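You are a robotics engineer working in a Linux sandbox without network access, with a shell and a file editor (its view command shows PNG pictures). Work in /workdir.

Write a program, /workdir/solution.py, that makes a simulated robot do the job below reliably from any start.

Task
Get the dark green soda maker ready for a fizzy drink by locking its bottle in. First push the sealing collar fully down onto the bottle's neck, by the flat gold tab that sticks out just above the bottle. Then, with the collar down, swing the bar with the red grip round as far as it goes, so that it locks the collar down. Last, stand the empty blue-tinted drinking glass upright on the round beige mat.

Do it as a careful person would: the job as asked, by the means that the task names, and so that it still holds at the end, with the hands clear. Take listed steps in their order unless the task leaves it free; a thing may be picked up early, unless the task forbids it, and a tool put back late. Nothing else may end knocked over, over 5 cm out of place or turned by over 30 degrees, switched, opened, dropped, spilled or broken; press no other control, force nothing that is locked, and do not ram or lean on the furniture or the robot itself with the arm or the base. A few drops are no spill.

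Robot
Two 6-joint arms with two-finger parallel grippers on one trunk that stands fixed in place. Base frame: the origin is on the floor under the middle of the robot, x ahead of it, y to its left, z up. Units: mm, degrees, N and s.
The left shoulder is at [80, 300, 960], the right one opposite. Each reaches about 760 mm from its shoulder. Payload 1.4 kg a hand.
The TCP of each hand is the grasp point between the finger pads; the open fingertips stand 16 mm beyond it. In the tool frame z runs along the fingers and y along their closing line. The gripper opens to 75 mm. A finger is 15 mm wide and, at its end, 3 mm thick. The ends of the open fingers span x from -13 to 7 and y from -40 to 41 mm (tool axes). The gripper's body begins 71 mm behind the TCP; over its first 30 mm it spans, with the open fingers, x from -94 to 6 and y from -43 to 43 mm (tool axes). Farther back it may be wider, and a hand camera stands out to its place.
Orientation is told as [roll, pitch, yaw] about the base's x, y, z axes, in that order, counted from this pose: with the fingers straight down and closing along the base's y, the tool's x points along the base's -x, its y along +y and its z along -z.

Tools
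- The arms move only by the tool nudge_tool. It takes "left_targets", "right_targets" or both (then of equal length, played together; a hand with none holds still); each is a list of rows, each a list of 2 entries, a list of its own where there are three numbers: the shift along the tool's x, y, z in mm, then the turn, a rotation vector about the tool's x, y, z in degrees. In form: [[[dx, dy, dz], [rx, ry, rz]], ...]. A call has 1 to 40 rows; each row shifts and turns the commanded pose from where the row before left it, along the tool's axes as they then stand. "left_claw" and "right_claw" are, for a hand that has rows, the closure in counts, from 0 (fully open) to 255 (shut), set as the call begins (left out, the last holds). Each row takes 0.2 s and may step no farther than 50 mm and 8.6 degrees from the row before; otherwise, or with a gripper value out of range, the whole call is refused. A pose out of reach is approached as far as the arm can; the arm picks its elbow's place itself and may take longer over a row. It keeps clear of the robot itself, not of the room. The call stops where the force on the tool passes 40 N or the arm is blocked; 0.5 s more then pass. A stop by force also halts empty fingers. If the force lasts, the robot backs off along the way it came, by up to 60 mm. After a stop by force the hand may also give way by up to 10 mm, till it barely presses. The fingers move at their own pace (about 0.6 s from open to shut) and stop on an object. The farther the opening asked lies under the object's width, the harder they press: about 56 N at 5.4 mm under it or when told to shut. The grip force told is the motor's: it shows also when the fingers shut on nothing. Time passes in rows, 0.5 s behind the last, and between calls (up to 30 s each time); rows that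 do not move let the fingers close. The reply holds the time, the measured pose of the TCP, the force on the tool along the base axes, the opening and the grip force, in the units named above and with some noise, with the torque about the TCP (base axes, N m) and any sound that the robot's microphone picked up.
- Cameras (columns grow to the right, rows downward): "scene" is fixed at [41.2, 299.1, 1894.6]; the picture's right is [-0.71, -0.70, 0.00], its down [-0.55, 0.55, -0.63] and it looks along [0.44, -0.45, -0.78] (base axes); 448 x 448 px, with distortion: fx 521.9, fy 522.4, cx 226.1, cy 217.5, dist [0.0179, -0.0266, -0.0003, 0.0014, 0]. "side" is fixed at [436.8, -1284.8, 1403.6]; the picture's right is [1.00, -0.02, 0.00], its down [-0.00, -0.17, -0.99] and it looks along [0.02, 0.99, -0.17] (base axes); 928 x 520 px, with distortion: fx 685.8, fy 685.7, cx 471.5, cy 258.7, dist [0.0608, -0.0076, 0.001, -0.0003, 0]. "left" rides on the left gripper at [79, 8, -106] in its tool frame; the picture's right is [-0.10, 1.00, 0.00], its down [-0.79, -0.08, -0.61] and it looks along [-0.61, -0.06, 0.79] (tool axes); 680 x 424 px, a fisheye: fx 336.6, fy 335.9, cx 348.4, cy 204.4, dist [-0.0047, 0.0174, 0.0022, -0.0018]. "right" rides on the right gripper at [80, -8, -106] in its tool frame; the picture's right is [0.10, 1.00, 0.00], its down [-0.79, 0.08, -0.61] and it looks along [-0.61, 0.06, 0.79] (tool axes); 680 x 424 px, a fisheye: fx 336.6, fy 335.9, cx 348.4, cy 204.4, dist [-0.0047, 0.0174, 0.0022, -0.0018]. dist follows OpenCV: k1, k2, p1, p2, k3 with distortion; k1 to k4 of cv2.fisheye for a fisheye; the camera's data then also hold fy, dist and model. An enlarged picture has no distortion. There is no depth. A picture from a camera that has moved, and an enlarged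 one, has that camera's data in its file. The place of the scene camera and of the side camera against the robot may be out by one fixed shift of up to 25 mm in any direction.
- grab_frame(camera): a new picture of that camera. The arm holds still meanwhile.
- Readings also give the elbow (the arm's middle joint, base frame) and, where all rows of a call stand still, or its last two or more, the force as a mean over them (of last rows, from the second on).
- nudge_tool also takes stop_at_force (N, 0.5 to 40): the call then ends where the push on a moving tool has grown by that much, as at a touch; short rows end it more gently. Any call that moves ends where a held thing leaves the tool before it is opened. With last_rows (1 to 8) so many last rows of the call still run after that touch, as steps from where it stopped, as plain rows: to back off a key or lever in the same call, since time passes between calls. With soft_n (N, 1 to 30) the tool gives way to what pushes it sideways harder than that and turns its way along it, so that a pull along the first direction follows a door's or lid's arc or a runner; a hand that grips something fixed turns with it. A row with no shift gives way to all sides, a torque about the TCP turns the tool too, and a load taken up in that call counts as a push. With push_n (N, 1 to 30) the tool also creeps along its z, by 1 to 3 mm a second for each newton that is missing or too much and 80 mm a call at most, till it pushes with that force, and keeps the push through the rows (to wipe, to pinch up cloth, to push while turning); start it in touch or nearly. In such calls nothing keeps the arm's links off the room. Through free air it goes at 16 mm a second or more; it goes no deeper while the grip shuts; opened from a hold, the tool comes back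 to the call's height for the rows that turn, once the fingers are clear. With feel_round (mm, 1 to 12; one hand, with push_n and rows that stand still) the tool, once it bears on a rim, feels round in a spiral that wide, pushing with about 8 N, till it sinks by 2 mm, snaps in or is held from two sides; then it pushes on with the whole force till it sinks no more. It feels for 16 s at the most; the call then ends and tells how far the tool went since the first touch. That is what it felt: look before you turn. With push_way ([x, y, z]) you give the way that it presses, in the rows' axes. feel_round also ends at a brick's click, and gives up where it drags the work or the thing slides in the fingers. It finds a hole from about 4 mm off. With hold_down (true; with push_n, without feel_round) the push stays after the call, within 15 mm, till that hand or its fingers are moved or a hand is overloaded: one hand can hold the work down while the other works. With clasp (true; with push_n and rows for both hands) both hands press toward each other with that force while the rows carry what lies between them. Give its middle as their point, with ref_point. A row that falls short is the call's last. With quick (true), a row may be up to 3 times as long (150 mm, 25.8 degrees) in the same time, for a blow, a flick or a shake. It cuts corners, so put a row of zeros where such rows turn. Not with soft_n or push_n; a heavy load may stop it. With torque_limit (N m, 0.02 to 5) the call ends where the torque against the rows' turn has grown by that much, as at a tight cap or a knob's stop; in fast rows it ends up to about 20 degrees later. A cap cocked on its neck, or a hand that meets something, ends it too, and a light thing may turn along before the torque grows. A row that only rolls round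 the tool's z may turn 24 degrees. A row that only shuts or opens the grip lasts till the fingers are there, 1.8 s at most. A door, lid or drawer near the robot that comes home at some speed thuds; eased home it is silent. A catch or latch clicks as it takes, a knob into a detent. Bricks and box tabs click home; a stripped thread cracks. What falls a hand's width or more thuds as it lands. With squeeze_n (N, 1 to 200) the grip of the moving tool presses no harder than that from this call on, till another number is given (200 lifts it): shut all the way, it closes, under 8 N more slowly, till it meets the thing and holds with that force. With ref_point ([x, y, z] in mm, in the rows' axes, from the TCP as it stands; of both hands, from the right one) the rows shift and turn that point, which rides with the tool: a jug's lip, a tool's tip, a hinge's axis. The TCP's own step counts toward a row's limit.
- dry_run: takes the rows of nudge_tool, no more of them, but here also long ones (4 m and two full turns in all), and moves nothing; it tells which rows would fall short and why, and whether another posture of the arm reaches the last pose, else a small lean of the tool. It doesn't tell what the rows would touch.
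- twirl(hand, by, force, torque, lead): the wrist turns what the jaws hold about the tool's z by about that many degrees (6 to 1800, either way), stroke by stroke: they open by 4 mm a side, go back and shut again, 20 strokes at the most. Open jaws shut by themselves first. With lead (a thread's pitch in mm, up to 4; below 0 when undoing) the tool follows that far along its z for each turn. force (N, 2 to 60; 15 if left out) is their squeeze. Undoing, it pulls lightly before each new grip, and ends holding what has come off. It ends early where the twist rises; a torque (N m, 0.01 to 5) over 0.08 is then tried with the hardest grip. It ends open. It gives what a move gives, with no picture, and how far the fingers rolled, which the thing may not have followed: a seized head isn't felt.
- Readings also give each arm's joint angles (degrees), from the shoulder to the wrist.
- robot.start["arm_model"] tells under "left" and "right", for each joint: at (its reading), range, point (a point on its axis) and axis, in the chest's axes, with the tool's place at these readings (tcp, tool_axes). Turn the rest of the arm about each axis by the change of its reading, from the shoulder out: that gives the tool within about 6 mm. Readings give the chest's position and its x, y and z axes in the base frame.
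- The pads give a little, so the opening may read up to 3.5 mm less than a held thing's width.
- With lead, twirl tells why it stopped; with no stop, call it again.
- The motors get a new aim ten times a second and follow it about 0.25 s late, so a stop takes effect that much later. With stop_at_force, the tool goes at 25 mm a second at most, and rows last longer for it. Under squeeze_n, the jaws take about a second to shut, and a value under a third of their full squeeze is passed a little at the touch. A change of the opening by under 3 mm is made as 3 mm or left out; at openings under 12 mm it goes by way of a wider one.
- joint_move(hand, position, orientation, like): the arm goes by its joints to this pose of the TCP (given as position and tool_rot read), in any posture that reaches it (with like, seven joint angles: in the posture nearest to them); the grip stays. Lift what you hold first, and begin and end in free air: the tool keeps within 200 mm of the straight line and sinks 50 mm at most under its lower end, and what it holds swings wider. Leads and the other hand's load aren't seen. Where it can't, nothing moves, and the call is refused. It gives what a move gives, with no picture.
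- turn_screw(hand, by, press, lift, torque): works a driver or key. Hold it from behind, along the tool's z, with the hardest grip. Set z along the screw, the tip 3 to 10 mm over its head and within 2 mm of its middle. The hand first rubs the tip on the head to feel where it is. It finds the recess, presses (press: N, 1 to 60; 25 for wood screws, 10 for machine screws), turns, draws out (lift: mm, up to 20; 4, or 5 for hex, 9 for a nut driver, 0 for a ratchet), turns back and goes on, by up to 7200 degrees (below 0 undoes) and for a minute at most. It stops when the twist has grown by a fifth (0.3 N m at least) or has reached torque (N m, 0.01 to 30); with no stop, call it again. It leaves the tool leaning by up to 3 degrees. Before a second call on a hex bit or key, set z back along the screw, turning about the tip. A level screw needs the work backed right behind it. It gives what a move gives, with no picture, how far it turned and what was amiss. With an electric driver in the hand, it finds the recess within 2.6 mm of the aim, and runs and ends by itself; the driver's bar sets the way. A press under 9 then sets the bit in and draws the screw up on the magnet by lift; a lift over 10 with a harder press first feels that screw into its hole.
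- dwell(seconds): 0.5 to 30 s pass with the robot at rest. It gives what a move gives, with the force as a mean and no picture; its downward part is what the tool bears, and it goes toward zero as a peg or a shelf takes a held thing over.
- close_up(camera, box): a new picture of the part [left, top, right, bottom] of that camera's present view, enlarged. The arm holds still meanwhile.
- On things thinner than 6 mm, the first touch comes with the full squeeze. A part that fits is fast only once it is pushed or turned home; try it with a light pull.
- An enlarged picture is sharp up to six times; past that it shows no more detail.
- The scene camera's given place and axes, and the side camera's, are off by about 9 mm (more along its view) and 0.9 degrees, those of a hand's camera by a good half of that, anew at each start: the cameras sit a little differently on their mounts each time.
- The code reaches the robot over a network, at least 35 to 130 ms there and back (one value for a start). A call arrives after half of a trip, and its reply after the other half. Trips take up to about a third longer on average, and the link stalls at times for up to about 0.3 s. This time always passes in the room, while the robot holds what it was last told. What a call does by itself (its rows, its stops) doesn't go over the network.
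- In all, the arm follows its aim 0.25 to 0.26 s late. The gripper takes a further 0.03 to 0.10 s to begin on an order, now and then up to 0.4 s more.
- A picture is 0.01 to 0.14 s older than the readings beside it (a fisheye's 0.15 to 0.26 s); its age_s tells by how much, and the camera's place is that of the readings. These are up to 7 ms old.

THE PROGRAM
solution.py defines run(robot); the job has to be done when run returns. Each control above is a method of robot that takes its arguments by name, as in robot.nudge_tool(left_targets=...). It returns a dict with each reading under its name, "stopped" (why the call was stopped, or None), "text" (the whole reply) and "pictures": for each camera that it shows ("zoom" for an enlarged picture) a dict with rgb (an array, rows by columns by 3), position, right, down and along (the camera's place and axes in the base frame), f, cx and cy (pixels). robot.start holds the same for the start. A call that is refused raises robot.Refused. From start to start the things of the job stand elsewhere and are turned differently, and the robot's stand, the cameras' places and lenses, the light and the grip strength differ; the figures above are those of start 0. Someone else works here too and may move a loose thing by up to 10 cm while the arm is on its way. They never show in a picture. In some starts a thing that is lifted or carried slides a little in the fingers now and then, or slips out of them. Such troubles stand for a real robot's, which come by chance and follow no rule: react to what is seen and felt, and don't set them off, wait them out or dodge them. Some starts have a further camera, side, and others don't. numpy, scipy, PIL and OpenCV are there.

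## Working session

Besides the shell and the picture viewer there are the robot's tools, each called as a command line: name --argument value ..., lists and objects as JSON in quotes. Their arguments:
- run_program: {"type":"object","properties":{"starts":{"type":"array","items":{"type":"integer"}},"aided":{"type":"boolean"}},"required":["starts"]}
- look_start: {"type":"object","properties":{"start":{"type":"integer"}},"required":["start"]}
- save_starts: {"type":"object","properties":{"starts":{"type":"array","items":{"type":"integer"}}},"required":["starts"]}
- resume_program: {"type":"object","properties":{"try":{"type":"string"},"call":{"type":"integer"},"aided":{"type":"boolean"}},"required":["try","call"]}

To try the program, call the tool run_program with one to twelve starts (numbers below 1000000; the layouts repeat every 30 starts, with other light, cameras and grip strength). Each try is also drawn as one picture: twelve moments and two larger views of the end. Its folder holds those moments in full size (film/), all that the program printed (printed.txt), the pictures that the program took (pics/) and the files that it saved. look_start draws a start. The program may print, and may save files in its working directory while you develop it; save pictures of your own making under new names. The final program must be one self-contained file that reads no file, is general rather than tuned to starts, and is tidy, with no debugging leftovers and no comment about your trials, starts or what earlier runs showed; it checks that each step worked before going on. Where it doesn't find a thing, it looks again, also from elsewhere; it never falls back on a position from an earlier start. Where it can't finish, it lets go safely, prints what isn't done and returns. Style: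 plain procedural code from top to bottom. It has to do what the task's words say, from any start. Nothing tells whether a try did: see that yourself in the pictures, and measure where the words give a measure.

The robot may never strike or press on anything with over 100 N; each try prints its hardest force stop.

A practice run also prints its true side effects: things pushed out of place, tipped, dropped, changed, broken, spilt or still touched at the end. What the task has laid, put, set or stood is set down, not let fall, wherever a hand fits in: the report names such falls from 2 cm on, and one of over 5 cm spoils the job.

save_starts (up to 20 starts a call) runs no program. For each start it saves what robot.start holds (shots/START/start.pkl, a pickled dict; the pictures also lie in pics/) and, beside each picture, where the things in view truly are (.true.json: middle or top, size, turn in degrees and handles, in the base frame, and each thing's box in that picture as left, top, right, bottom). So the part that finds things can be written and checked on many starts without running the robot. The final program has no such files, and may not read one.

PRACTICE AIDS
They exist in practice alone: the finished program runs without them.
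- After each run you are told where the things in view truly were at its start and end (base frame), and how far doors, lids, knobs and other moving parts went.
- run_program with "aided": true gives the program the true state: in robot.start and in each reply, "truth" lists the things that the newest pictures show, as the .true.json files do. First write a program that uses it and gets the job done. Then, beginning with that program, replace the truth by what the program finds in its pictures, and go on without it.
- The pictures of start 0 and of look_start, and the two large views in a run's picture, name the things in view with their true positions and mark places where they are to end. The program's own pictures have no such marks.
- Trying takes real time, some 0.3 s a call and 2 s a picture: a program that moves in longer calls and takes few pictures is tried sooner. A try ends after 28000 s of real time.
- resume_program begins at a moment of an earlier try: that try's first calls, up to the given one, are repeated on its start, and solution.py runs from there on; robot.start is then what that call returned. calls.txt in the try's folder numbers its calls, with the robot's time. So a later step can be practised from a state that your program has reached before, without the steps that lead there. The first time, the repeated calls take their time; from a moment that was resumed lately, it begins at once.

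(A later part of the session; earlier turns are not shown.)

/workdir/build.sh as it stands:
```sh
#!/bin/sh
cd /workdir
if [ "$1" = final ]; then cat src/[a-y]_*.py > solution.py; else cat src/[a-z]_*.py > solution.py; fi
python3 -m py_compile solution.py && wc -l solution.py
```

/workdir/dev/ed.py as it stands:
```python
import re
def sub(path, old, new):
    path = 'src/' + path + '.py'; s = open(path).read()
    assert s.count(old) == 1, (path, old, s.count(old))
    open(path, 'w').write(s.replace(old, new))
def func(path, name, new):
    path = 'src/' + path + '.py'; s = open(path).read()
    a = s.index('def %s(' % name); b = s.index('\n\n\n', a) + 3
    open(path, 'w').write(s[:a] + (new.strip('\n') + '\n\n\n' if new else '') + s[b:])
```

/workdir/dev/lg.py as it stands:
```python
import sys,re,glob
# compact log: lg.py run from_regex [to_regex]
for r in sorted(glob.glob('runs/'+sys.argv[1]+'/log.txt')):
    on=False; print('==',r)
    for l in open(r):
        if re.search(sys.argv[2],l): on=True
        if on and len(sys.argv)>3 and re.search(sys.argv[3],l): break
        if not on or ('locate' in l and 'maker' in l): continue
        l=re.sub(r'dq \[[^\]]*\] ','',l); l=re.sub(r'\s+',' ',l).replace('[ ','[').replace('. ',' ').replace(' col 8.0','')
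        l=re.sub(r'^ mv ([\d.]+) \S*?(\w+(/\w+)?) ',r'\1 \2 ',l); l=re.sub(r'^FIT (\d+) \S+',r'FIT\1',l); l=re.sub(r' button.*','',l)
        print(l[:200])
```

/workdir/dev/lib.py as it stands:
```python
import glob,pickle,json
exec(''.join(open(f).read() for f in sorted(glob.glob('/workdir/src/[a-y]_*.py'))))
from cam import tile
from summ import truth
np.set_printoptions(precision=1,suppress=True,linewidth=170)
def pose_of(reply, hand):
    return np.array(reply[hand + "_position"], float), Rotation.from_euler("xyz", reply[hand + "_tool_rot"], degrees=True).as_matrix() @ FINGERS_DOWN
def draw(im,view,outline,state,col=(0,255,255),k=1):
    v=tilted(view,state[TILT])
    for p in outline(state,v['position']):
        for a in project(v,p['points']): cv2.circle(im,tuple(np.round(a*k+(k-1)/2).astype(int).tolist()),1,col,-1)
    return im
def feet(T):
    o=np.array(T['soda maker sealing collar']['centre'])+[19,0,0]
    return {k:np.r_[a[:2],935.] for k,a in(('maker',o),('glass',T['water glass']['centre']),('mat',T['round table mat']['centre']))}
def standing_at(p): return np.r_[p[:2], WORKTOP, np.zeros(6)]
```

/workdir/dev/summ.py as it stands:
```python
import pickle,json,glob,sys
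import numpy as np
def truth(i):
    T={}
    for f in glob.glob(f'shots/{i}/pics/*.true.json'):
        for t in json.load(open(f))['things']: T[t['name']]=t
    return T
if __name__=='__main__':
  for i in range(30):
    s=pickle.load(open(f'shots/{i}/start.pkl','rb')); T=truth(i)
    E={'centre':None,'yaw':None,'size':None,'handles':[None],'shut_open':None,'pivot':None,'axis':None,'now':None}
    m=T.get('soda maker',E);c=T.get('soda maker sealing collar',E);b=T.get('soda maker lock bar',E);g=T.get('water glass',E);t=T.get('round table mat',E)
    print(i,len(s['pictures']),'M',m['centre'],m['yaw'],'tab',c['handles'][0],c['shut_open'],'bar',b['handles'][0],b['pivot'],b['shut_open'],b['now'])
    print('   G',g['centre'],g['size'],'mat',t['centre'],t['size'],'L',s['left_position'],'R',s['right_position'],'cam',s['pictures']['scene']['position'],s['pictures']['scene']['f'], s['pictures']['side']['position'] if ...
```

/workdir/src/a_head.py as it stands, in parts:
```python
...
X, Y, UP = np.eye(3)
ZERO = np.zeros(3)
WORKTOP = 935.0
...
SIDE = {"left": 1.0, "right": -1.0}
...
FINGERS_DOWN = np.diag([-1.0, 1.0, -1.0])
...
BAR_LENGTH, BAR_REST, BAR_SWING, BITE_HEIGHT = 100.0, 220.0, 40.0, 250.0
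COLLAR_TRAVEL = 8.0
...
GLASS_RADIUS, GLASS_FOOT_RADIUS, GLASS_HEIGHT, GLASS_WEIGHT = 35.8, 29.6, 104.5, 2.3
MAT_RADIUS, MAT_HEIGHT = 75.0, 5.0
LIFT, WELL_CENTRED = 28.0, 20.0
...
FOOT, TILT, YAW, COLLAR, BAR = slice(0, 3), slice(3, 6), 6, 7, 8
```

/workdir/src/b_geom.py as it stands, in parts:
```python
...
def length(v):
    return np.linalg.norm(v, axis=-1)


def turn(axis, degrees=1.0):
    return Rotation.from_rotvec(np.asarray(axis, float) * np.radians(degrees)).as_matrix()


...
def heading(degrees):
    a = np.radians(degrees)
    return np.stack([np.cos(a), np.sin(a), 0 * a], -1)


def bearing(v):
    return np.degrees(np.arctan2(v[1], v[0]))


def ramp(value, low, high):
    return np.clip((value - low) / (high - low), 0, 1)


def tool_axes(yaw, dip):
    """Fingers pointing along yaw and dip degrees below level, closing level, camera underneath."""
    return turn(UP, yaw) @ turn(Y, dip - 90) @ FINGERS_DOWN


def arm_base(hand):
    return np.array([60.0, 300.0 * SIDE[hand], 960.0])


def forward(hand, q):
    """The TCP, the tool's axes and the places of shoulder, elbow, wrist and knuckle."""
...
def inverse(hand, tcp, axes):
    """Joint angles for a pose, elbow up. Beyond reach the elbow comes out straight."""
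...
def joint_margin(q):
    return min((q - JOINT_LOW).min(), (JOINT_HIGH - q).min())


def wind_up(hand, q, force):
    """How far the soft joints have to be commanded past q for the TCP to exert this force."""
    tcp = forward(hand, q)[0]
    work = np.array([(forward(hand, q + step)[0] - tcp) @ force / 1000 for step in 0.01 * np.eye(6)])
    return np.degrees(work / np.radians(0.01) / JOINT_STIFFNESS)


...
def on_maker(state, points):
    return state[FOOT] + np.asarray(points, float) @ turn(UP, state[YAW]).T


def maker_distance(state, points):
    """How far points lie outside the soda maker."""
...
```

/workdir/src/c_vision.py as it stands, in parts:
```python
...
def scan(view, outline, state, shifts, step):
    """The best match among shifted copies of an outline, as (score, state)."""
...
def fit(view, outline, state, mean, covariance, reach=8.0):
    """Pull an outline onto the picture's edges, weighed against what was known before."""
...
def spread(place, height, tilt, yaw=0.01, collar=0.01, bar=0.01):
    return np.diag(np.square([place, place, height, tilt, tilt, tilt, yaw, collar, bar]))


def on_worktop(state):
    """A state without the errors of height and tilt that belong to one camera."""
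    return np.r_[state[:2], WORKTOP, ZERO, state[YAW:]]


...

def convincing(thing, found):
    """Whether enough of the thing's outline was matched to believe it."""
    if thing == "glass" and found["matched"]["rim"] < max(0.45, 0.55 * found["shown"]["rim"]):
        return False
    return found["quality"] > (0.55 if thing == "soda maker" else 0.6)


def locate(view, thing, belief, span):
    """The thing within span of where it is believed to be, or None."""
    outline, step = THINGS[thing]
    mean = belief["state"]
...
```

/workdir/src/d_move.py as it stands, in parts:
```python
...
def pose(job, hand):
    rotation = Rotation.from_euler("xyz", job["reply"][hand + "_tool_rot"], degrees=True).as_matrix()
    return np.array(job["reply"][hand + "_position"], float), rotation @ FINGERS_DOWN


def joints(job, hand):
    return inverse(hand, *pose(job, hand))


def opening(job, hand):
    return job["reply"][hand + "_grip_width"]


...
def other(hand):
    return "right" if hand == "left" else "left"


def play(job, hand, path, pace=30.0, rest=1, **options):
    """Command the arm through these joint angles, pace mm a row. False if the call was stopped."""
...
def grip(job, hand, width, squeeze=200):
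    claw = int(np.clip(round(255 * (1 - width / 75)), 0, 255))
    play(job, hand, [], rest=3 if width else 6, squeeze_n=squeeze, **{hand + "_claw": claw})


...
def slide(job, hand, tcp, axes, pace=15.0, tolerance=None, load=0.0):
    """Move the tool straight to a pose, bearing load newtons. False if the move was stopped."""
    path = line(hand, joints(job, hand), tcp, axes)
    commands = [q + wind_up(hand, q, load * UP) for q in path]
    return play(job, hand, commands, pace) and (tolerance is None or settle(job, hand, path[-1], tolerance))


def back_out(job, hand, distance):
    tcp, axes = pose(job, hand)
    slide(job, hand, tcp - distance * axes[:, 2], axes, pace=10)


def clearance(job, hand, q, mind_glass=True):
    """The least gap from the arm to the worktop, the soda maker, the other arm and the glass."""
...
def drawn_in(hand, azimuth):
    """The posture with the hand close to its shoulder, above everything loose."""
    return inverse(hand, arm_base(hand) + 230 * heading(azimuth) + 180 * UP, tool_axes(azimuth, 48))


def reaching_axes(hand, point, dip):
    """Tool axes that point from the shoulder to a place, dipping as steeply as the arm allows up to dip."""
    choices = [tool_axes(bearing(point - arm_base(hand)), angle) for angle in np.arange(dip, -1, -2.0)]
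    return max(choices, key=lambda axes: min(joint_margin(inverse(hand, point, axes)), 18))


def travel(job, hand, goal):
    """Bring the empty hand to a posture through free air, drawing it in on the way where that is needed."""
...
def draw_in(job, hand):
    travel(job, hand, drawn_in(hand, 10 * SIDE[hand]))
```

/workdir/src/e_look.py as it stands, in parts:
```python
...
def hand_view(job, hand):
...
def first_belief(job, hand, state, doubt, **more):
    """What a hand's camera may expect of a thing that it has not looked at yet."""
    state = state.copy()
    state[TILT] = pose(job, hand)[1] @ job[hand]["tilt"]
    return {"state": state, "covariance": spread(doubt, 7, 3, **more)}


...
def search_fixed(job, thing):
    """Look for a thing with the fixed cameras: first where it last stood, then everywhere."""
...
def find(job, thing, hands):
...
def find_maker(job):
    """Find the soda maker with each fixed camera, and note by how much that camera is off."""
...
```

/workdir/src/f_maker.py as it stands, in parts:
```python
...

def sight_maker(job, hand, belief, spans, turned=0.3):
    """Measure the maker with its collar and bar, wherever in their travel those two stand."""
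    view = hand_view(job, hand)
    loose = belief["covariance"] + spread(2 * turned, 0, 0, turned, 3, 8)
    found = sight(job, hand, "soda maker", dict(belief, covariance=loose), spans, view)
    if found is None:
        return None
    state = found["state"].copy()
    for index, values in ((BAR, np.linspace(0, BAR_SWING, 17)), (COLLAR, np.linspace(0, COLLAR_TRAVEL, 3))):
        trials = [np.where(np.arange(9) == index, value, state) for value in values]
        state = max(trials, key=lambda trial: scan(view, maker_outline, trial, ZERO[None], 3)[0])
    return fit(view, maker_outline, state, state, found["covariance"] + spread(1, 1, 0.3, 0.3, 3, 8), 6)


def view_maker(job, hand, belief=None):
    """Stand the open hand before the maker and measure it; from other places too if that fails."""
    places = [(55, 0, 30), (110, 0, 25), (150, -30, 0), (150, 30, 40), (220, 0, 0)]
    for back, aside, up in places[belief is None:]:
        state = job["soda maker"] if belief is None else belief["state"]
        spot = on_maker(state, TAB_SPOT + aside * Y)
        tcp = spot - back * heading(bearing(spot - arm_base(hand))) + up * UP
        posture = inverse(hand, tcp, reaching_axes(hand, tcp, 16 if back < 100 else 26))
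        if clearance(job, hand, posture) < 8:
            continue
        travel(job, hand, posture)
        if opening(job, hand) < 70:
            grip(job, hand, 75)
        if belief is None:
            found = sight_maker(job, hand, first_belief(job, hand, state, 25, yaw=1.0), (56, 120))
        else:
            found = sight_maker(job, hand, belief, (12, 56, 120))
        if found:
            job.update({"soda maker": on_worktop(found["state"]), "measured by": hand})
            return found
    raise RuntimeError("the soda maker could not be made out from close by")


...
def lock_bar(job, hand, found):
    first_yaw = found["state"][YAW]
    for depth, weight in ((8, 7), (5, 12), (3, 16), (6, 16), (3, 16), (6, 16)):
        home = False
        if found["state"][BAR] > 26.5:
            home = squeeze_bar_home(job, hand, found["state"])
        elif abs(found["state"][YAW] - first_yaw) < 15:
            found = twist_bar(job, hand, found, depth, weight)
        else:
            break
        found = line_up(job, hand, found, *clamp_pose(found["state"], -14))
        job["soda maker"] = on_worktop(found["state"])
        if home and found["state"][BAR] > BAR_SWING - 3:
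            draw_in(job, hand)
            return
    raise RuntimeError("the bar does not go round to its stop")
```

```bash
cd /workdir && python3 - <<'EOF'
exec(open('dev/ed.py').read())
func('c_vision', 'convincing', '''
def convincing(thing, found):
    """Whether enough of the thing's outline was matched to believe it."""
    shown, matched = found["shown"], found["matched"]
    if thing != "glass":
        return found["quality"] > (0.6 if thing == "mat" else 0.55)
    if matched["bottom"] > 0.85 and matched["walls"] > 0.4:  # a rim seen edge-on may not match
        return True
    return found["quality"] > 0.6 and matched["rim"] > max(0.4, 0.55 * shown["rim"])
''')
func('e_look', 'sight', '''
def sight(view, thing, belief, spans):
    """Look for a thing in a hand's picture, in ever wider spans round the believed place."""
    for span in spans:
        drift = spread(2.5 if span == spans[0] else span / 2, 2.5, 0.8)
        found = locate(view, thing, dict(belief, covariance=belief["covariance"] + drift), span)
        if found:
            return found
    return None


def note(job, hand, thing, found):
    """Keep where a hand's camera saw a thing, and how far the hand leans from its readings."""
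    job[thing] = on_worktop(found["state"])
    job[hand]["tilt"] = found["state"][TILT] @ pose(job, hand)[1]
''')
sub('f_maker', 'sight(job, hand, "soda maker", dict(belief, covariance=loose), spans, view)', 'sight(view, "soda maker", dict(belief, covariance=loose), spans)')
sub('f_maker', '''            job.update({"soda maker": on_worktop(found["state"]), "measured by": hand})
''', '''            note(job, hand, "soda maker", found)
            job["measured by"] = hand
''')
sub('f_maker', '''job["soda maker"] = on_worktop(found["state"])''', '''note(job, hand, "soda maker", found)''')
open('src/g_glass.py','w').write('''# ---------------------------------------------------------------- taking the glass

def hold_pose(job, hand, foot, dip, skew):
    """The tool round a glass with this foot, its fingers turned by skew from the line out of the shoulder.

    The flatter the hand, the higher it has to grip for the camera under it to clear the worktop.
    """
    yaw = bearing(foot - arm_base(hand)) + skew
    height = np.clip(97 * np.cos(np.radians(dip)) - 108 * np.sin(np.radians(dip)) + 25, 68, 93)
    tcp = foot + height * UP - 10 * ramp(dip, 14, 8) * heading(yaw)
    return tcp, tool_axes(yaw, dip) @ turn(job[hand]["tilt"] * [-1, 0, -1])


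def best_skew(job, hand, foot, dip):
    """The least skew at which the hand gets to a glass at this place with room to spare, or None."""
    for skew in (0, 12, -12, 25, -25, 40, -40):
        tcp, axes = hold_pose(job, hand, foot, dip, skew)
        postures = [inverse(hand, tcp + shift, axes) for shift in (ZERO, LIFT * UP, -70 * axes[:, 2])]
        if (length(forward(hand, postures[0])[0] - tcp) < 15
                and min(joint_margin(q) for q in postures) > min(dip - 7, 12)
                and min(clearance(job, hand, q, False) for q in postures) > min(dip - 4, 20)):
            return skew
    return None


def plan_hold(job):
    """Hand, dip and skew to take the glass with: if possible such that the same hand also reaches the mat."""
    glass, mat = job["glass"][FOOT], job["mat"][FOOT]
    for goal, dips in ((mat, (35, 30, 25)), (glass, (35, 30, 25, 20, 16, 13, 10, 8, 6))):
        for dip in dips:
            for hand in sorted(SIDE, key=lambda hand: length(glass - arm_base(hand))):
                skew = best_skew(job, hand, glass, dip)
                if skew is not None and best_skew(job, hand, goal, dip) is not None:
                    return {"hand": hand, "dip": dip, "skew": skew}
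    raise RuntimeError("no hand can get at the glass")


def take_bearings(job, hand):
    """Each arm is a little off in its own way: measure the maker with this one and shift all else to suit."""
    before = job["soda maker"][FOOT]
    view_maker(job, hand)
    shift = job["soda maker"][FOOT] - before
    for camera in job["camera shift"]:
        job["camera shift"][camera] = job["camera shift"][camera] + shift
    for thing in ("glass", "mat"):
        job[thing][FOOT] += shift


def sight_glass(job, hand):
    """Measure the glass with this hand's camera from above and before it."""
    foot, looks = job["glass"][FOOT], 0
    for back, up, dip in ((130, 160, 50), (190, 200, 50), (150, 115, 26), (230, 110, 18)):
        tcp = foot - back * heading(bearing(foot - arm_base(hand))) + up * UP
        posture = inverse(hand, tcp, reaching_axes(hand, tcp, dip))
        if looks < 2 and joint_margin(posture) > 0 and clearance(job, hand, posture) > 20:
            looks += 1
            travel(job, hand, posture)
            found = sight(hand_view(job, hand), "glass", first_belief(job, hand, job["glass"], 15), (30, 120))
            if found:
                note(job, hand, "glass", found)
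                return found
    return None


def holding(job, hand):
    return 55 < opening(job, hand) < 74.4


def let_go(job, hand):
    play(job, hand, [joints(job, hand)])
    grip(job, hand, 75)
    back_out(job, hand, 85)


def take_glass(job, hand, hold, found):
    """Slide the open fingers round the glass and shut them. False if it is not where it was seen."""
    for back in (75, 48):
        tcp, axes = hold_pose(job, hand, found["state"][FOOT], hold["dip"], hold["skew"])
        tcp = tcp - back * heading(bearing(axes[:, 2])) + 0.3 * back * UP
        if back == 75:
            travel(job, hand, inverse(hand, tcp, axes))
        else:
            slide(job, hand, tcp, axes, pace=10, tolerance=2)
        found = sight(hand_view(job, hand), "glass", found, (15,))
        if found is None:
            back_out(job, hand, 40)
            return False
        note(job, hand, "glass", found)
    hold["foot"] = found["state"][FOOT]
    tcp, axes = hold_pose(job, hand, hold["foot"], hold["dip"], hold["skew"])
    slide(job, hand, tcp - 42 * turn(found["state"][TILT]) @ axes[:, 2], axes, pace=10, tolerance=1.5)
    slide(job, hand, tcp, axes, pace=6, tolerance=3)
    grip(job, hand, 0, squeeze=30)
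    if not holding(job, hand):
        let_go(job, hand)
        return False
    tcp, axes = pose(job, hand)
    hold.update(seat=(hold["foot"] - tcp) @ axes, width=opening(job, hand), slid=0.0)
    return True


# ---------------------------------------------------------------- carrying the glass

def off_mat(job):
    return length(job["glass"][FOOT] - job["mat"][FOOT])


def sight_mat(job, hand):
    found = sight(hand_view(job, hand), "mat", first_belief(job, hand, job["mat"], 15), (35, 120))
    if found:
        job["mat"] = on_worktop(found["state"])
    return found is not None


def sits_well(job, hand, hold):
    """See how far the glass has slid down in the fingers. False if it is gone or needs a new grip."""
    tcp, axes = pose(job, hand)
    foot = tcp + axes @ hold["seat"]
    job["glass"][:2] = foot[:2]
    if not holding(job, hand):
        return False
    belief = first_belief(job, hand, np.r_[foot - hold["slid"] * UP, np.zeros(6)], 6)
    found = sight(hand_view(job, hand), "glass", belief, (9, 36))
    if found:
        hold["slid"] = max(foot[2] - found["state"][2], 0)
    elif abs(opening(job, hand) - hold["width"]) > 0.45:
        hold["slid"] = LIFT
    return hold["slid"] < LIFT / 2 or off_mat(job) < MAT_RADIUS + GLASS_RADIUS


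def lane(job, hand, hold, goal, end_skew):
    """Feet and skews that lead the glass to a place, round the front of the maker where that is needed."""
    best, start = None, hold["foot"]
    for corners in ([], [(-135, 110)], [(-135, -110)], [(-135, 110), (-135, -110)], [(-170, 135), (-170, -135)]):
        corners = [on_maker(job["soda maker"], [x, y, goal[2] - WORKTOP]) for x, y in corners]
        places = [start] + sorted(corners, key=lambda corner: length(corner - start)) + [goal]
        feet = np.vstack([np.linspace(a, b, int(length(b - a) / 20) + 2)[1:] for a, b in zip(places, places[1:])])
        steps = list(zip(feet, np.linspace(hold["skew"], end_skew, len(feet))))
        postures = [inverse(hand, *hold_pose(job, hand, foot, hold["dip"], skew)) for foot, skew in steps]
        gaps = [maker_distance(job["soda maker"], feet + height * UP).min() - GLASS_RADIUS for height in (-LIFT, 50)]
        gaps += [clearance(job, hand, q, False) - 100 * (joint_margin(q) < -1) for q in postures]
        if best is None or min(gaps) > best[0] + 3:
            best = (min(gaps), steps)
        if best[0] > 30:
            break
    return best[1]


def carry(job, hand, hold, place, end_skew):
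    """Carry the glass to above a place, checking on it now and then. False if that ended early."""
    steps, path = lane(job, hand, hold, np.r_[place[:2], hold["foot"][2]], end_skew), []
    for count, (foot, skew) in enumerate(steps, 1):
        q = inverse(hand, *hold_pose(job, hand, foot + hold["slid"] * UP, hold["dip"], skew))
        path.append(q + wind_up(hand, q, GLASS_WEIGHT * UP))
        near_mat = length((foot - job["mat"][FOOT])[:2]) < MAT_RADIUS + GLASS_RADIUS + 30
        if len(path) >= (2 if near_mat else 7) or count == len(steps):
            hold.update(foot=foot, skew=skew)
            if not (play(job, hand, path, pace=25) and sits_well(job, hand, hold)):
                return False
            path = []
    return True


def check_mat(job, hand, dip):
    """Dip the hand with the glass to see where the mat lies now. False if a move ended early."""
    level = job[hand]["command"]
    tcp, axes = pose(job, hand)
    for more in np.arange(41 - dip, 0, -3):
        q = inverse(hand, tcp + 8 * UP, axes @ turn(Y, more))
        if joint_margin(q) > 8 and clearance(job, hand, q, False) > 22:
            if not play(job, hand, [q + wind_up(hand, q, GLASS_WEIGHT * UP)]):
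                return False
            break
    if not sight_mat(job, hand):
        seen = search_fixed(job, "mat")
        job["mat"] = job["mat"] if seen is None else seen
    return play(job, hand, [level]) and holding(job, hand)


def relay_spot(job, hand, dip):
    """A free place before the soda maker where the other hand can take the glass over."""
    for spot in on_maker(job["soda maker"], [[x, y, 0] for x in (-165, -205) for y in (0, 50, -50, 100, -100, -160)]):
        if (length(spot - job["mat"][FOOT]) > MAT_RADIUS + GLASS_RADIUS + 15
                and best_skew(job, hand, spot, dip) is not None
                and joint_margin(inverse(other(hand), *hold_pose(job, other(hand), spot, 20, 0))) > 12):
            return spot
    return None


def bring_to_goal(job, hand, hold):
    """Carry the lifted glass over the mat, or else to where the other hand can take it over."""
    dip = hold["dip"]
    for _ in range(3):
        mat = job["mat"][FOOT]
        skew = best_skew(job, hand, mat, dip)
        if skew is None:
            spot = relay_spot(job, hand, dip)
            if spot is not None:
                carry(job, hand, hold, spot, best_skew(job, hand, spot, dip))
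            return
        short = mat - 60 * heading(bearing(mat - arm_base(hand)) + skew)
        if not (carry(job, hand, hold, short, skew) and check_mat(job, hand, dip)):
            return
        if length(job["mat"][FOOT] - mat) < 40:
            carry(job, hand, hold, job["mat"][FOOT], skew)
            return


def set_down(job, hand, tcp, axes):
    """Lower the glass till the wrist no longer sags under its weight, and let it go."""
    slide(job, hand, tcp, axes, pace=5, load=GLASS_WEIGHT)
    for lower in range(0, 33, 8):
        slide(job, hand, tcp - lower * UP, axes, pace=6)
        q = joints(job, hand)
        if (job[hand]["command"] - q)[3] / wind_up(hand, q, UP)[3] < 0.4 * GLASS_WEIGHT:
            break
    let_go(job, hand)


def move_glass(job, hand, hold):
    """Lift the gripped glass, carry it as far as it gets, and set it down."""
    tcp, axes = pose(job, hand)
    lift = LIFT * UP - 10 * heading(bearing(axes[:, 2]))
    hold["foot"] = hold["foot"] + lift
    if slide(job, hand, tcp + lift, axes, pace=8, tolerance=3, load=GLASS_WEIGHT) and sits_well(job, hand, hold):
        bring_to_goal(job, hand, hold)
    job["glass"][:2] = pose(job, hand)[0][:2]
    if holding(job, hand):
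        axes = hold_pose(job, hand, job["glass"][FOOT], hold["dip"], hold["skew"])[1]
        set_down(job, hand, np.r_[job["glass"][:2], tcp[2] + MAT_HEIGHT + hold["slid"]], axes)
    else:
        let_go(job, hand)


def handle_glass(job, hand):
    """Do what this hand can to get the glass onto the mat. True once its camera shows the glass there."""
    for _ in range(4):
        found = sight_glass(job, hand)
        if found is None:
            break
        mat_seen = off_mat(job) < 100 and sight_mat(job, hand)
        if off_mat(job) < WELL_CENTRED:
            return mat_seen
        hold = plan_hold(job)
        if hold["hand"] != hand:
            break
        if take_glass(job, hand, hold, found):
            move_glass(job, hand, hold)
    return False


def stand_glass_on_mat(job):
    for _ in range(6):
        find_maker(job)
        find(job, "mat", ("right", "left"))
        find(job, "glass", ("left", "right"))
        if off_mat(job) < WELL_CENTRED:
            return
        hand = plan_hold(job)["hand"]
        if hand != job["measured by"]:
            take_bearings(job, hand)
        done = handle_glass(job, hand)
        draw_in(job, hand)
        if done:
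            return
    raise RuntimeError("the glass could not be brought to the mat")


''')
EOF
cat > dev/t10.py <<'EOF'
import sys,time; sys.path.insert(0,'/workdir/dev')
exec(open('dev/lib.py').read())
def mkjob(F):
    job={'soda maker':standing_at(F['maker'])+[0,0,0,0,0,0,0,8,40],'glass':standing_at(F['glass']),'mat':standing_at(F['mat']),'reply':{}}
    for h in SIDE:
        job[h]={'tilt':ZERO}
        p,R,_=forward(h,drawn_in(h,10*SIDE[h])); job['reply'][h+'_position']=p; job['reply'][h+'_tool_rot']=Rotation.from_matrix(R@FINGERS_DOWN).as_euler('xyz',degrees=True)
    return job
def sim(job):
    o=[]
    for leg in range(4):
        try: hold=plan_hold(job)
        except RuntimeError: return o+['NOHAND']
        h,dip=hold['hand'],hold['dip']; goal=job['mat'][FOOT]
        if best_skew(job,h,goal,dip) is None: goal=relay_spot(job,h,dip)
        if goal is None: return o+[(h[0],dip),'NOSPOT']
        s2=best_skew(job,h,goal,dip); hold['foot']=job['glass'][FOOT]+LIFT*UP
        st=lane(job,h,hold,goal+LIFT*UP,s2)
        gap=min(min(clearance(job,h,inverse(h,*hold_pose(job,h,f,dip,s)),False),maker_distance(job['soda maker'],f[None]-LIFT*UP).min()-GLASS_RADIUS) for f,s in st)
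        o.append((h[0],dip,hold['skew'],s2,round(gap))); job['glass']=standing_at(goal)
        if length(goal-job['mat'][FOOT])<1: return o
    return o+['LOOP']
if __name__=='__main__':
    rng=np.random.default_rng(0)
    for i in range(30):
        F=feet(truth(i))
        if len(sys.argv)==1: print(i,*sim(mkjob(F))); continue
        for k in range(int(sys.argv[2])):
            G=dict(F); G[sys.argv[1]]=F[sys.argv[1]]+rng.uniform(50,100)*heading(rng.uniform(0,360)); job=mkjob(G); p=G[sys.argv[1]]
            rad=75 if sys.argv[1]=='mat' else 36
            if maker_distance(job['soda maker'],p[None]+5*UP).min()<rad+8 or (p-F['maker'])[0]<-280+rad: continue
            o=sim(job)
            if isinstance(o[-1],str) or min(x[-1] for x in o)<8: print(i,(p-F['maker'])[:2].round(),[int(length(p+50*UP-arm_base(h)-20*X)) for h in SIDE],*o)
EOF
python3 dev/t10.py; python3 dev/t10.py glass 10; echo; python3 dev/t10.py mat 10; ./build.sh
```

```text
0 ('l', 35, 0, 0, 32)
1 ('l', 35, 0, 0, 38) ('r', 25, 0, 0, 33)
2 ('l', 35, 0, 0, 35)
3 ('l', 25, 0, 0, 44) ('r', 35, 0, 0, 56)
4 ('l', 35, 0, 0, 40) ('r', 35, 0, 0, 34)
5 ('l', 35, 0, 0, 40)
6 ('l', 35, 0, 0, 30) ('r', 35, 0, 0, 39)
7 ('l', 16, 0, 0, 38) ('r', 35, 0, 0, 46)
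8 ('l', 35, 0, 0, 41)
9 ('l', 30, 0, 0, 39)
10 ('l', 35, 0, 0, 37)
11 ('l', 35, 0, 0, 32)
12 ('l', 35, 0, 0, 39)
13 ('l', 35, 0, 0, 28)
14 ('l', 35, 0, 0, 36)
15 ('l', 35, 0, 0, 34)
16 ('l', 35, 0, 0, 42)
17 ('l', 35, 0, 0, 40)
18 ('r', 35, 0, 0, 39)
19 ('l', 35, 0, 0, 45) ('r', 35, 0, 0, 39)
20 ('l', 35, 0, 0, 38) ('r', 35, 0, 0, 45)
21 ('l', 35, 0, 0, 48) ('r', 35, 0, 0, 65)
22 ('r', 35, 0, 0, 40)
23 ('l', 35, 0, 0, 37)
24 ('l', 35, 0, 0, 39)
25 ('l', 6, 0, 0, 34) ('r', 35, 0, 0, 50)
26 ('l', 35, 0, 0, 39)
27 ('l', 35, 0, 0, 32) ('r', 35, 0, 0, 33)
28 ('l', 30, 0, 0, 33)
29 ('l', 30, 0, 0, 32)
7 [119. 207.] [759, 802] NOHAND
25 [124. 139.] [788, 780] NOHAND
25 [144. 167.] [796, 809] NOHAND
25 [178. 154.] [832, 835] NOHAND
25 [143. 152.] [801, 802] NOHAND

1 [ 154. -178.] [799, 738] ('l', 35, 0, 0, 38) ('l', 35, 0, 0, 69) ('l', 35, 0, 0, 69) ('l', 35, 0, 0, 69) LOOP
1 [ 112. -214.] [781, 688] ('l', 35, 0, 0, 38) ('l', 35, 0, 0, 69) ('l', 35, 0, 0, 69) ('l', 35, 0, 0, 69) LOOP
27 [ 113. -208.] [836, 670] ('l', 35, 0, 0, 32) ('l', 35, 0, 0, 65) ('l', 35, 0, 0, 65) ('l', 35, 0, 0, 65) LOOP
1232 solution.py
```

```bash
cd /workdir && python3 - <<'EOF'
exec(open('dev/ed.py').read())
func('g_glass', 'plan_hold', '''
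def plan_hold(job):
    """Hand, dip and skew to take the glass with: if possible such that the same hold suits the mat too."""
    glass = job["glass"][FOOT]
    hands = sorted(SIDE, key=lambda hand: length(glass - arm_base(hand)))
    holds = [(hand, dip) for dip in (35, 30, 25, 20, 16, 13, 10, 8, 6) for hand in hands]
    placing = [(hand, dip) for hand, dip in holds if best_skew(job, hand, job["mat"][FOOT], dip) is not None]
    if not placing:
        raise RuntimeError("no hand can get at the mat")
    for hand, dip in [(hand, dip) for hand, dip in placing if dip >= min(25, placing[0][1])] + holds:
        skew = best_skew(job, hand, glass, dip)
        if skew is not None:
            return {"hand": hand, "dip": dip, "skew": skew}
    raise RuntimeError("no hand can get at the glass")
''')
EOF
python3 dev/t10.py mat 10; ./build.sh
```

```text
1235 solution.py
```

run_program --starts '[1,2,25]' --aided true

```text
start 1: the program ran to its end; ended at 187 s after 139 calls; force stops 0; side effects: none; picture: runs/015_start1/film.png
truly, at the start (base frame, mm): soda maker sealing collar middle [611.0, 100.0, 1187.0], slid to 0.3 (shut 0.0, open 8.0); soda maker lock bar middle [624.0, 41.0, 1194.0], turned to 0.0 degrees (shut 0.0, open 40.0); water glass middle [557.0, 234.0, 988.0], turned -21.0 degrees; round table mat middle [685.0, -66.0, 937.0], turned 98.0 degrees; back ring switch middle [472.0, 335.0, 944.0], turned to -8.0 degrees (shut -8.0, open 8.0); back ring plus button middle [473.0, 367.0, 941.0], slid to -0.0 (shut 0.0, open 2.0); back ring minus button middle [473.0, 427.0, 941.0], slid to -0.0 (shut 0.0, open 2.0); front ring plus button middle [473.0, 517.0, 941.0], slid to -0.0 (shut 0.0, open 2.0); front ring minus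 button middle [473.0, 577.0, 941.0], slid to -0.0 (shut 0.0, open 2.0); front ring switch middle [472.0, 609.0, 944.0], turned to -8.0 degrees (shut -8.0, open 8.0); soda bottle middle [630.0, 100.0, 1062.0], turned -90.0 degrees; cutlery drawer middle [533.0, 440.0, 756.0], slid to 0.0 (shut 0.0, open 377.0); soda maker middle [673.0, 100.0, 1092.0], turned -90.0 degrees; soda maker gas button middle [640.0, 100.0, 1253.0], slid to -0.0 (shut 0.0, open 2.0)
truly, at the end (base frame, mm): soda maker sealing collar middle [611.0, 102.0, 1179.0], slid to 8.0 (shut 0.0, open 8.0); soda maker lock bar middle [610.0, 80.0, 1194.0], turned to 40.0 degrees (shut 0.0, open 40.0); water glass middle [675.0, -68.0, 992.0], turned -54.0 degrees; round table mat middle [685.0, -66.0, 937.0], turned 98.0 degrees; back ring switch middle [472.0, 335.0, 944.0], turned to -8.0 degrees (shut -8.0, open 8.0); back ring plus button middle [473.0, 367.0, 941.0], slid to -0.0 (shut 0.0, open 2.0); back ring minus button middle [473.0, 427.0, 941.0], slid to -0.0 (shut 0.0, open 2.0); front ring plus button middle [473.0, 517.0, 941.0], slid to -0.0 (shut 0.0, open 2.0); front ring minus button middle [473.0, 577.0, 941.0], slid to -0.0 (shut 0.0, open 2.0); front ring switch middle [472.0, 609.0, 944.0], turned to -8.0 degrees (shut -8.0, open 8.0); soda bottle middle [630.0, 102.0, 1062.0], turned -91.0 degrees; coffee capsule lid middle [709.0, -250.0, 1161.0], turned to -0.0 degrees (shut 0.0, open 92.0); soda maker gas button middle [640.0, 102.0, 1254.0], slid to -0.0 (shut 0.0, open 2.0)
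truly, parts that move: soda maker sealing collar slides from 0 (shut) to 8 (open) mm: 0.3 at the start, 0.3 to 8 on the way, 8 at the end; soda maker lock bar turns from 0 (shut) to 40 (open) degrees: 0 at the start, 0 to 40 on the way, 40 at the end; back ring switch turns from -8 (shut) to 8 (open) degrees: -8 at the start, -8 to -8 on the way, -8 at the end; back ring plus button slides from 0 (shut) to 2 (open) mm: -0 at the start, -0 to -0 on the way, -0 at the end; back ring minus button slides from 0 (shut) to 2 (open) mm: -0 at the start, -0 to -0 on the way, -0 at the end; front ring plus button slides from 0 (shut) to 2 (open) mm: -0 at the start, -0 to -0 on the way, -0 at the end; front ring minus button slides from 0 (shut) to 2 (open) mm: -0 at the start, -0 to -0 on the way, -0 at the end; front ring switch turns from -8 (shut) to 8 (open) degrees: -8 at the start, -8 to -8 on the way, -8 at the end
The bottle is locked in and the glass stands on the mat.

start 2: the program ran to its end; ended at 82 s after 60 calls; force stops 0; side effects: soda maker lock was not taken as far as it goes; picture: runs/015_start2/film.png
truly, at the start (base frame, mm): soda maker sealing collar middle [611.0, 200.0, 1187.0], slid to 0.3 (shut 0.0, open 8.0); soda maker lock bar middle [624.0, 141.0, 1194.0], turned to 0.0 degrees (shut 0.0, open 40.0); water glass middle [504.0, 315.0, 988.0], turned 48.0 degrees; round table mat middle [505.0, -28.0, 937.0], turned 97.0 degrees; back ring switch middle [472.0, 435.0, 944.0], turned to -8.0 degrees (shut -8.0, open 8.0); back ring plus button middle [473.0, 467.0, 941.0], slid to -0.0 (shut 0.0, open 2.0); soda bottle middle [630.0, 200.0, 1062.0], turned -90.0 degrees; back ring minus button middle [473.0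, 527.0, 941.0], slid to -0.0 (shut 0.0, open 2.0); soda maker middle [673.0, 200.0, 1092.0], turned -90.0 degrees; soda maker gas button middle [640.0, 200.0, 1253.0], slid to -0.0 (shut 0.0, open 2.0); front ring plus button middle [473.0, 617.0, 941.0], slid to -0.0 (shut 0.0, open 2.0)
truly, at the end (base frame, mm): soda maker sealing collar middle [611.0, 200.0, 1179.0], slid to 8.0 (shut 0.0, open 8.0); soda maker lock bar middle [624.0, 141.0, 1194.0], turned to 0.0 degrees (shut 0.0, open 40.0); water glass middle [504.0, 315.0, 988.0], turned 48.0 degrees; round table mat middle [505.0, -28.0, 937.0], turned 97.0 degrees; back ring switch middle [472.0, 435.0, 944.0], turned to -8.0 degrees (shut -8.0, open 8.0); back ring plus button middle [473.0, 467.0, 941.0], slid to -0.0 (shut 0.0, open 2.0); back ring minus button middle [473.0, 527.0, 941.0], slid to -0.0 (shut 0.0, open 2.0); soda bottle middle [630.0, 200.0, 1062.0], turned -90.0 degrees; soda maker gas button middle [640.0, 200.0, 1253.0], slid to -0.0 (shut 0.0, open 2.0); soda maker middle [673.0, 200.0, 1092.0], turned -90.0 degrees
truly, parts that move: soda maker sealing collar slides from 0 (shut) to 8 (open) mm: 0.3 at the start, 0.3 to 8 on the way, 8 at the end; soda maker lock bar turns from 0 (shut) to 40 (open) degrees: 0 at the start, 0 to 0 on the way, 0 at the end; back ring switch turns from -8 (shut) to 8 (open) degrees: -8 at the start, -8 to -8 on the way, -8 at the end; back ring plus button slides from 0 (shut) to 2 (open) mm: -0 at the start, -0 to -0 on the way, -0 at the end; back ring minus button slides from 0 (shut) to 2 (open) mm: -0 at the start, -0 to -0 on the way, -0 at the end; soda maker gas button slides from 0 (shut) to 2 (open) mm: -0 at the start, -0 to -0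 on the way, -0 at the end; front ring plus button slides from 0 (shut) to 2 (open) mm: -0 at the start, -0 to -0 on the way, -0 at the end; front ring minus button slides from 0 (shut) to 2 (open) mm: -0 at the start, -0 to -0 on the way, -0 at the end
Not done: push the collar down, swing the bar round, stand the glass on the mat (the collar does not stay down).

start 25: the program ran to its end; ended at 94 s after 69 calls; force stops 0; side effects: none; picture: runs/015_start25/film.png
truly, at the start (base frame, mm): soda maker sealing collar middle [661.0, -150.0, 1187.0], slid to 0.3 (shut 0.0, open 8.0); soda maker lock bar middle [674.0, -209.0, 1194.0], turned to 0.0 degrees (shut 0.0, open 40.0); water glass middle [766.0, 27.0, 988.0], turned 34.0 degrees; round table mat middle [575.0, -357.0, 937.0], turned -59.0 degrees; front ring plus button middle [523.0, 267.0, 941.0], slid to -0.0 (shut 0.0, open 2.0); back ring minus button middle [523.0, 177.0, 941.0], slid to -0.0 (shut 0.0, open 2.0); front ring minus button middle [523.0, 327.0, 941.0], slid to -0.0 (shut 0.0, open 2.0); front ring switch middle [522.0, 359.0, 944.0], turned to -8.0 degrees (shut -8.0, open 8.0); back ring plus button middle [523.0, 117.0, 941.0], slid to -0.0 (shut 0.0, open 2.0); back ring switch middle [522.0, 85.0, 944.0], turned to -8.0 degrees (shut -8.0, open 8.0); cutlery drawer middle [583.0, 190.0, 756.0], slid to 0.0 (shut 0.0, open 377.0); soda bottle middle [680.0, -150.0, 1062.0], turned -90.0 degrees; pan cupboard door middle [438.0, -330.0, 493.0], turned to 0.0 degrees (shut 0.0, open 90.0); tea towel drawer middle [599.0, 190.0, 560.0], slid to 0.0 (shut 0.0, open 377.0)
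truly, at the end (base frame, mm): soda maker sealing collar middle [661.0, -150.0, 1179.0], slid to 8.0 (shut 0.0, open 8.0); soda maker lock bar middle [661.0, -172.0, 1194.0], turned to 40.0 degrees (shut 0.0, open 40.0); water glass middle [766.0, 27.0, 988.0], turned 34.0 degrees; round table mat middle [575.0, -357.0, 937.0], turned -59.0 degrees; front ring switch middle [522.0, 359.0, 944.0], turned to -8.0 degrees (shut -8.0, open 8.0); front ring minus button middle [523.0, 327.0, 941.0], slid to -0.0 (shut 0.0, open 2.0); front ring plus button middle [523.0, 267.0, 941.0], slid to -0.0 (shut 0.0, open 2.0); back ring minus button middle [523.0, 177.0, 941.0], slid to -0.0 (shut 0.0, open 2.0); back ring plus button middle [523.0, 117.0, 941.0], slid to -0.0 (shut 0.0, open 2.0); back ring switch middle [522.0, 85.0, 944.0], turned to -8.0 degrees (shut -8.0, open 8.0)
truly, parts that move: soda maker sealing collar slides from 0 (shut) to 8 (open) mm: 0.3 at the start, 0.3 to 8 on the way, 8 at the end; soda maker lock bar turns from 0 (shut) to 40 (open) degrees: 0 at the start, 0 to 40 on the way, 40 at the end; front ring plus button slides from 0 (shut) to 2 (open) mm: -0 at the start, -0 to -0 on the way, -0 at the end; back ring minus button slides from 0 (shut) to 2 (open) mm: -0 at the start, -0 to -0 on the way, -0 at the end; front ring minus button slides from 0 (shut) to 2 (open) mm: -0 at the start, -0 to -0 on the way, -0 at the end; front ring switch turns from -8 (shut) to 8 (open) degrees: -8 at the start, -8 to -8 on the way, -8 at the end; back ring plus button slides from 0 (shut) to 2 (open) mm: -0 at the start, -0 to -0 on the way, -0 at the end; back ring switch turns from -8 (shut) to 8 (open) degrees: -8 at the start, -8 to -8 on the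 way, -8 at the end
Not done: stand the glass on the mat (no hand can get at the glass).
```

```bash
cd /workdir && python3 dev/lg.py '015_start2' 'view_maker' | grep -E "FIT|heard|stopp" | head -30;  python3 dev/lg.py '015_start25' 'mat_o'; for r in runs/01[345]_*; do echo $r $(grep -E "FIT.*sight_maker maker" $r/log.txt | sed -E 's/.*\[(.*)\].*/\1/' | awk '{printf "%s ", $8}'); done
```

```text
FIT4 maker [625.1 197.9 952.9 2.7 3.8 -0.5 0.4 -0.7 3.2] q 0.99 head 100/100 tab 100/100 grip 8/12
FIT5 maker [622.3 196.2 954.9 2.3 3.7 -0.7 0.1 -0.3 1 ] q 0.99 head 100/100 tab 96/100 grip 95/95
24.8 sh_collar_down/press_tab l [546.4 199.7 1213.8] F [-1 0 8] w 0.0 bar 0.0 piv [668.0, 178.0] yaw 0.0 ['heard: click'] 
FIT6 maker [622.9 197.8 944.5 3.7 4.1 -0.8 0.2 -2.4 0.9] q 0.72 head 61/91 tab 100/100 grip 45/100
47.2 sh_collar_down/press_tab l [552.2 200.2 1220.3] F [-2 1 0] w 0.0 bar 0.0 piv [668.0, 178.0] yaw 0.0 ['stops so far: 1', 'stopped in row 2 (left hand): the arm was blocked (hand on something outsi
FIT7 maker [621.9 197.3 945.7 3.3 3.5 -0.6 0.1 -2.2 1.1] q 0.67 head 56/85 tab 100/100 grip 33/75
71.0 sh_collar_down/press_tab l [553.4 198.5 1223.4] F [0 1 3] w 0.0 bar 0.0 piv [668.0, 178.0] yaw 0.0 ['stops so far: 2', 'stopped in row 2 (left hand): the arm was blocked (hand on something outsid
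FIT8 maker [621.1 198.2 946.1 3.2 3.2 -0.6 0.1 -2.1 1.5] q 0.66 head 56/87 tab 100/100 grip 37/79
== runs/015_start25/log.txt
FIT19 mat_o [589.7 -365 937.4 -0 0 -0 0 0 0 ] q 1.00 mat 94/94 
FIT21 glass [788.9 25.8 935.2 -0 0 0 0 0 0 ] q 0.78 rim 95/100 bottom 0/0 walls 0/45 
92.7 draw_in/travel l [285.7 337.9 1138.9] F [0 0 0] w 74.9 piv [718.0, -172.0] G [766 27.] t0 z935.0 
93.8 draw_in/travel r [288.9 -339.3 1138.9] F [0 2 -1] w 74.9 piv [718.0, -172.0] G [766 27.] t0 z935.0 
runs/013_start0 -1.5 -1.4 6.6 7.3 5.3 4.3 4.9 5.4 5.5 4.3 5.9 5.5
runs/013_start25 -0.3 0.8 8.4 7.5 7.1 6.3 6.5 6.9 6.7 7.3 6.3 6.8
runs/013_start3 -1.1 -1. 6.8 6.7 5.2 4.6 5.2 5.4 4.9 5.3 6.3 6.3
runs/014_start1 -1.9 -1.1 7. 6.7 5.3 4.4 4.1 4.7 4.9 3.7 4.8 5.3 5.9
runs/014_start2 -0.6 -0.4 7.1 7.8 6.1 5.9 5.8 5.6 4.1 0.3 4. 5.
runs/014_start25 0.2 0.4 8.4 7.3 7. 5.8 6. 6. 5.5 5.9 5.9 6.3 6.6
runs/014_start4 -2.2 -1.2 6.8 6.5 5.5 4.9 4.7 5. 4.4 3.8 5.4 5.4 6.2 6.4
runs/015_start1 -1.9 -0.9 7.2 6.7 5.2 4.6 4.4 4.5 4.2 4.1 4.8 5.1 5.9 6.4
runs/015_start2 -0.7 -0.3 -2.4 -2.2 -2.1
runs/015_start25 -0.1 0.5 8.6 7.1 6.6 5.7 5.8 6.1 6.9 5.7 6. 6.8
```

```bash
cd /workdir && python3 - <<'EOF'
exec(open('dev/ed.py').read())
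func('f_maker', 'sight_maker', '''
def sight_maker(job, hand, belief, spans, turned=0.3):
    """Measure the maker with its collar and bar, wherever in their travel those two stand."""
    view, fits = hand_view(job, hand), []
    loose = belief["covariance"] + spread(2 * turned, 0, 0, turned, 3, 8)
    for collar in (0, COLLAR_TRAVEL):
        state = np.r_[belief["state"][:COLLAR], collar, belief["state"][BAR]]
        found = sight(view, "soda maker", {"state": state, "covariance": loose}, spans)
        if found:
            states = [np.r_[found["state"][:BAR], angle] for angle in np.linspace(0, BAR_SWING, 17)]
            state = max(states, key=lambda state: scan(view, maker_outline, state, ZERO[None], 3)[0])
            fits.append(fit(view, maker_outline, state, state, found["covariance"] + spread(1, 1, 0.3, 0.3, 3, 8), 6))
    return max(fits, key=lambda found: found["quality"], default=None)
''')
func('g_glass', 'plan_hold', '''
def plan_hold(job):
    """Hand, dip and skew to take the glass with, if possible such as suit the mat too; or None."""
    glass = job["glass"][FOOT]
    hands = sorted(SIDE, key=lambda hand: length(glass - arm_base(hand)))
    holds = [(hand, dip) for dip in (35, 30, 25, 20, 16, 13, 10, 8, 6) for hand in hands]
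    placing = [(hand, dip) for hand, dip in holds if best_skew(job, hand, job["mat"][FOOT], dip) is not None]
    for hand, dip in [(hand, dip) for hand, dip in placing if dip >= min(25, placing[0][1])] + holds:
        skew = best_skew(job, hand, glass, dip)
        if skew is not None:
            return {"hand": hand, "dip": dip, "skew": skew}
    return None
''')
sub('g_glass', '''        if hold["hand"] != hand:
''', '''        if hold is None:
            raise RuntimeError("no hand can get at the glass")
        if hold["hand"] != hand:
''')
sub('g_glass', '''        hand = plan_hold(job)["hand"]
''', '''        hold = plan_hold(job)
        hand = hold["hand"] if hold else max(SIDE, key=lambda side: SIDE[side] * (job["glass"] - job["soda maker"])[1])
''')
EOF
./build.sh
```

```text
1236 solution.py
```

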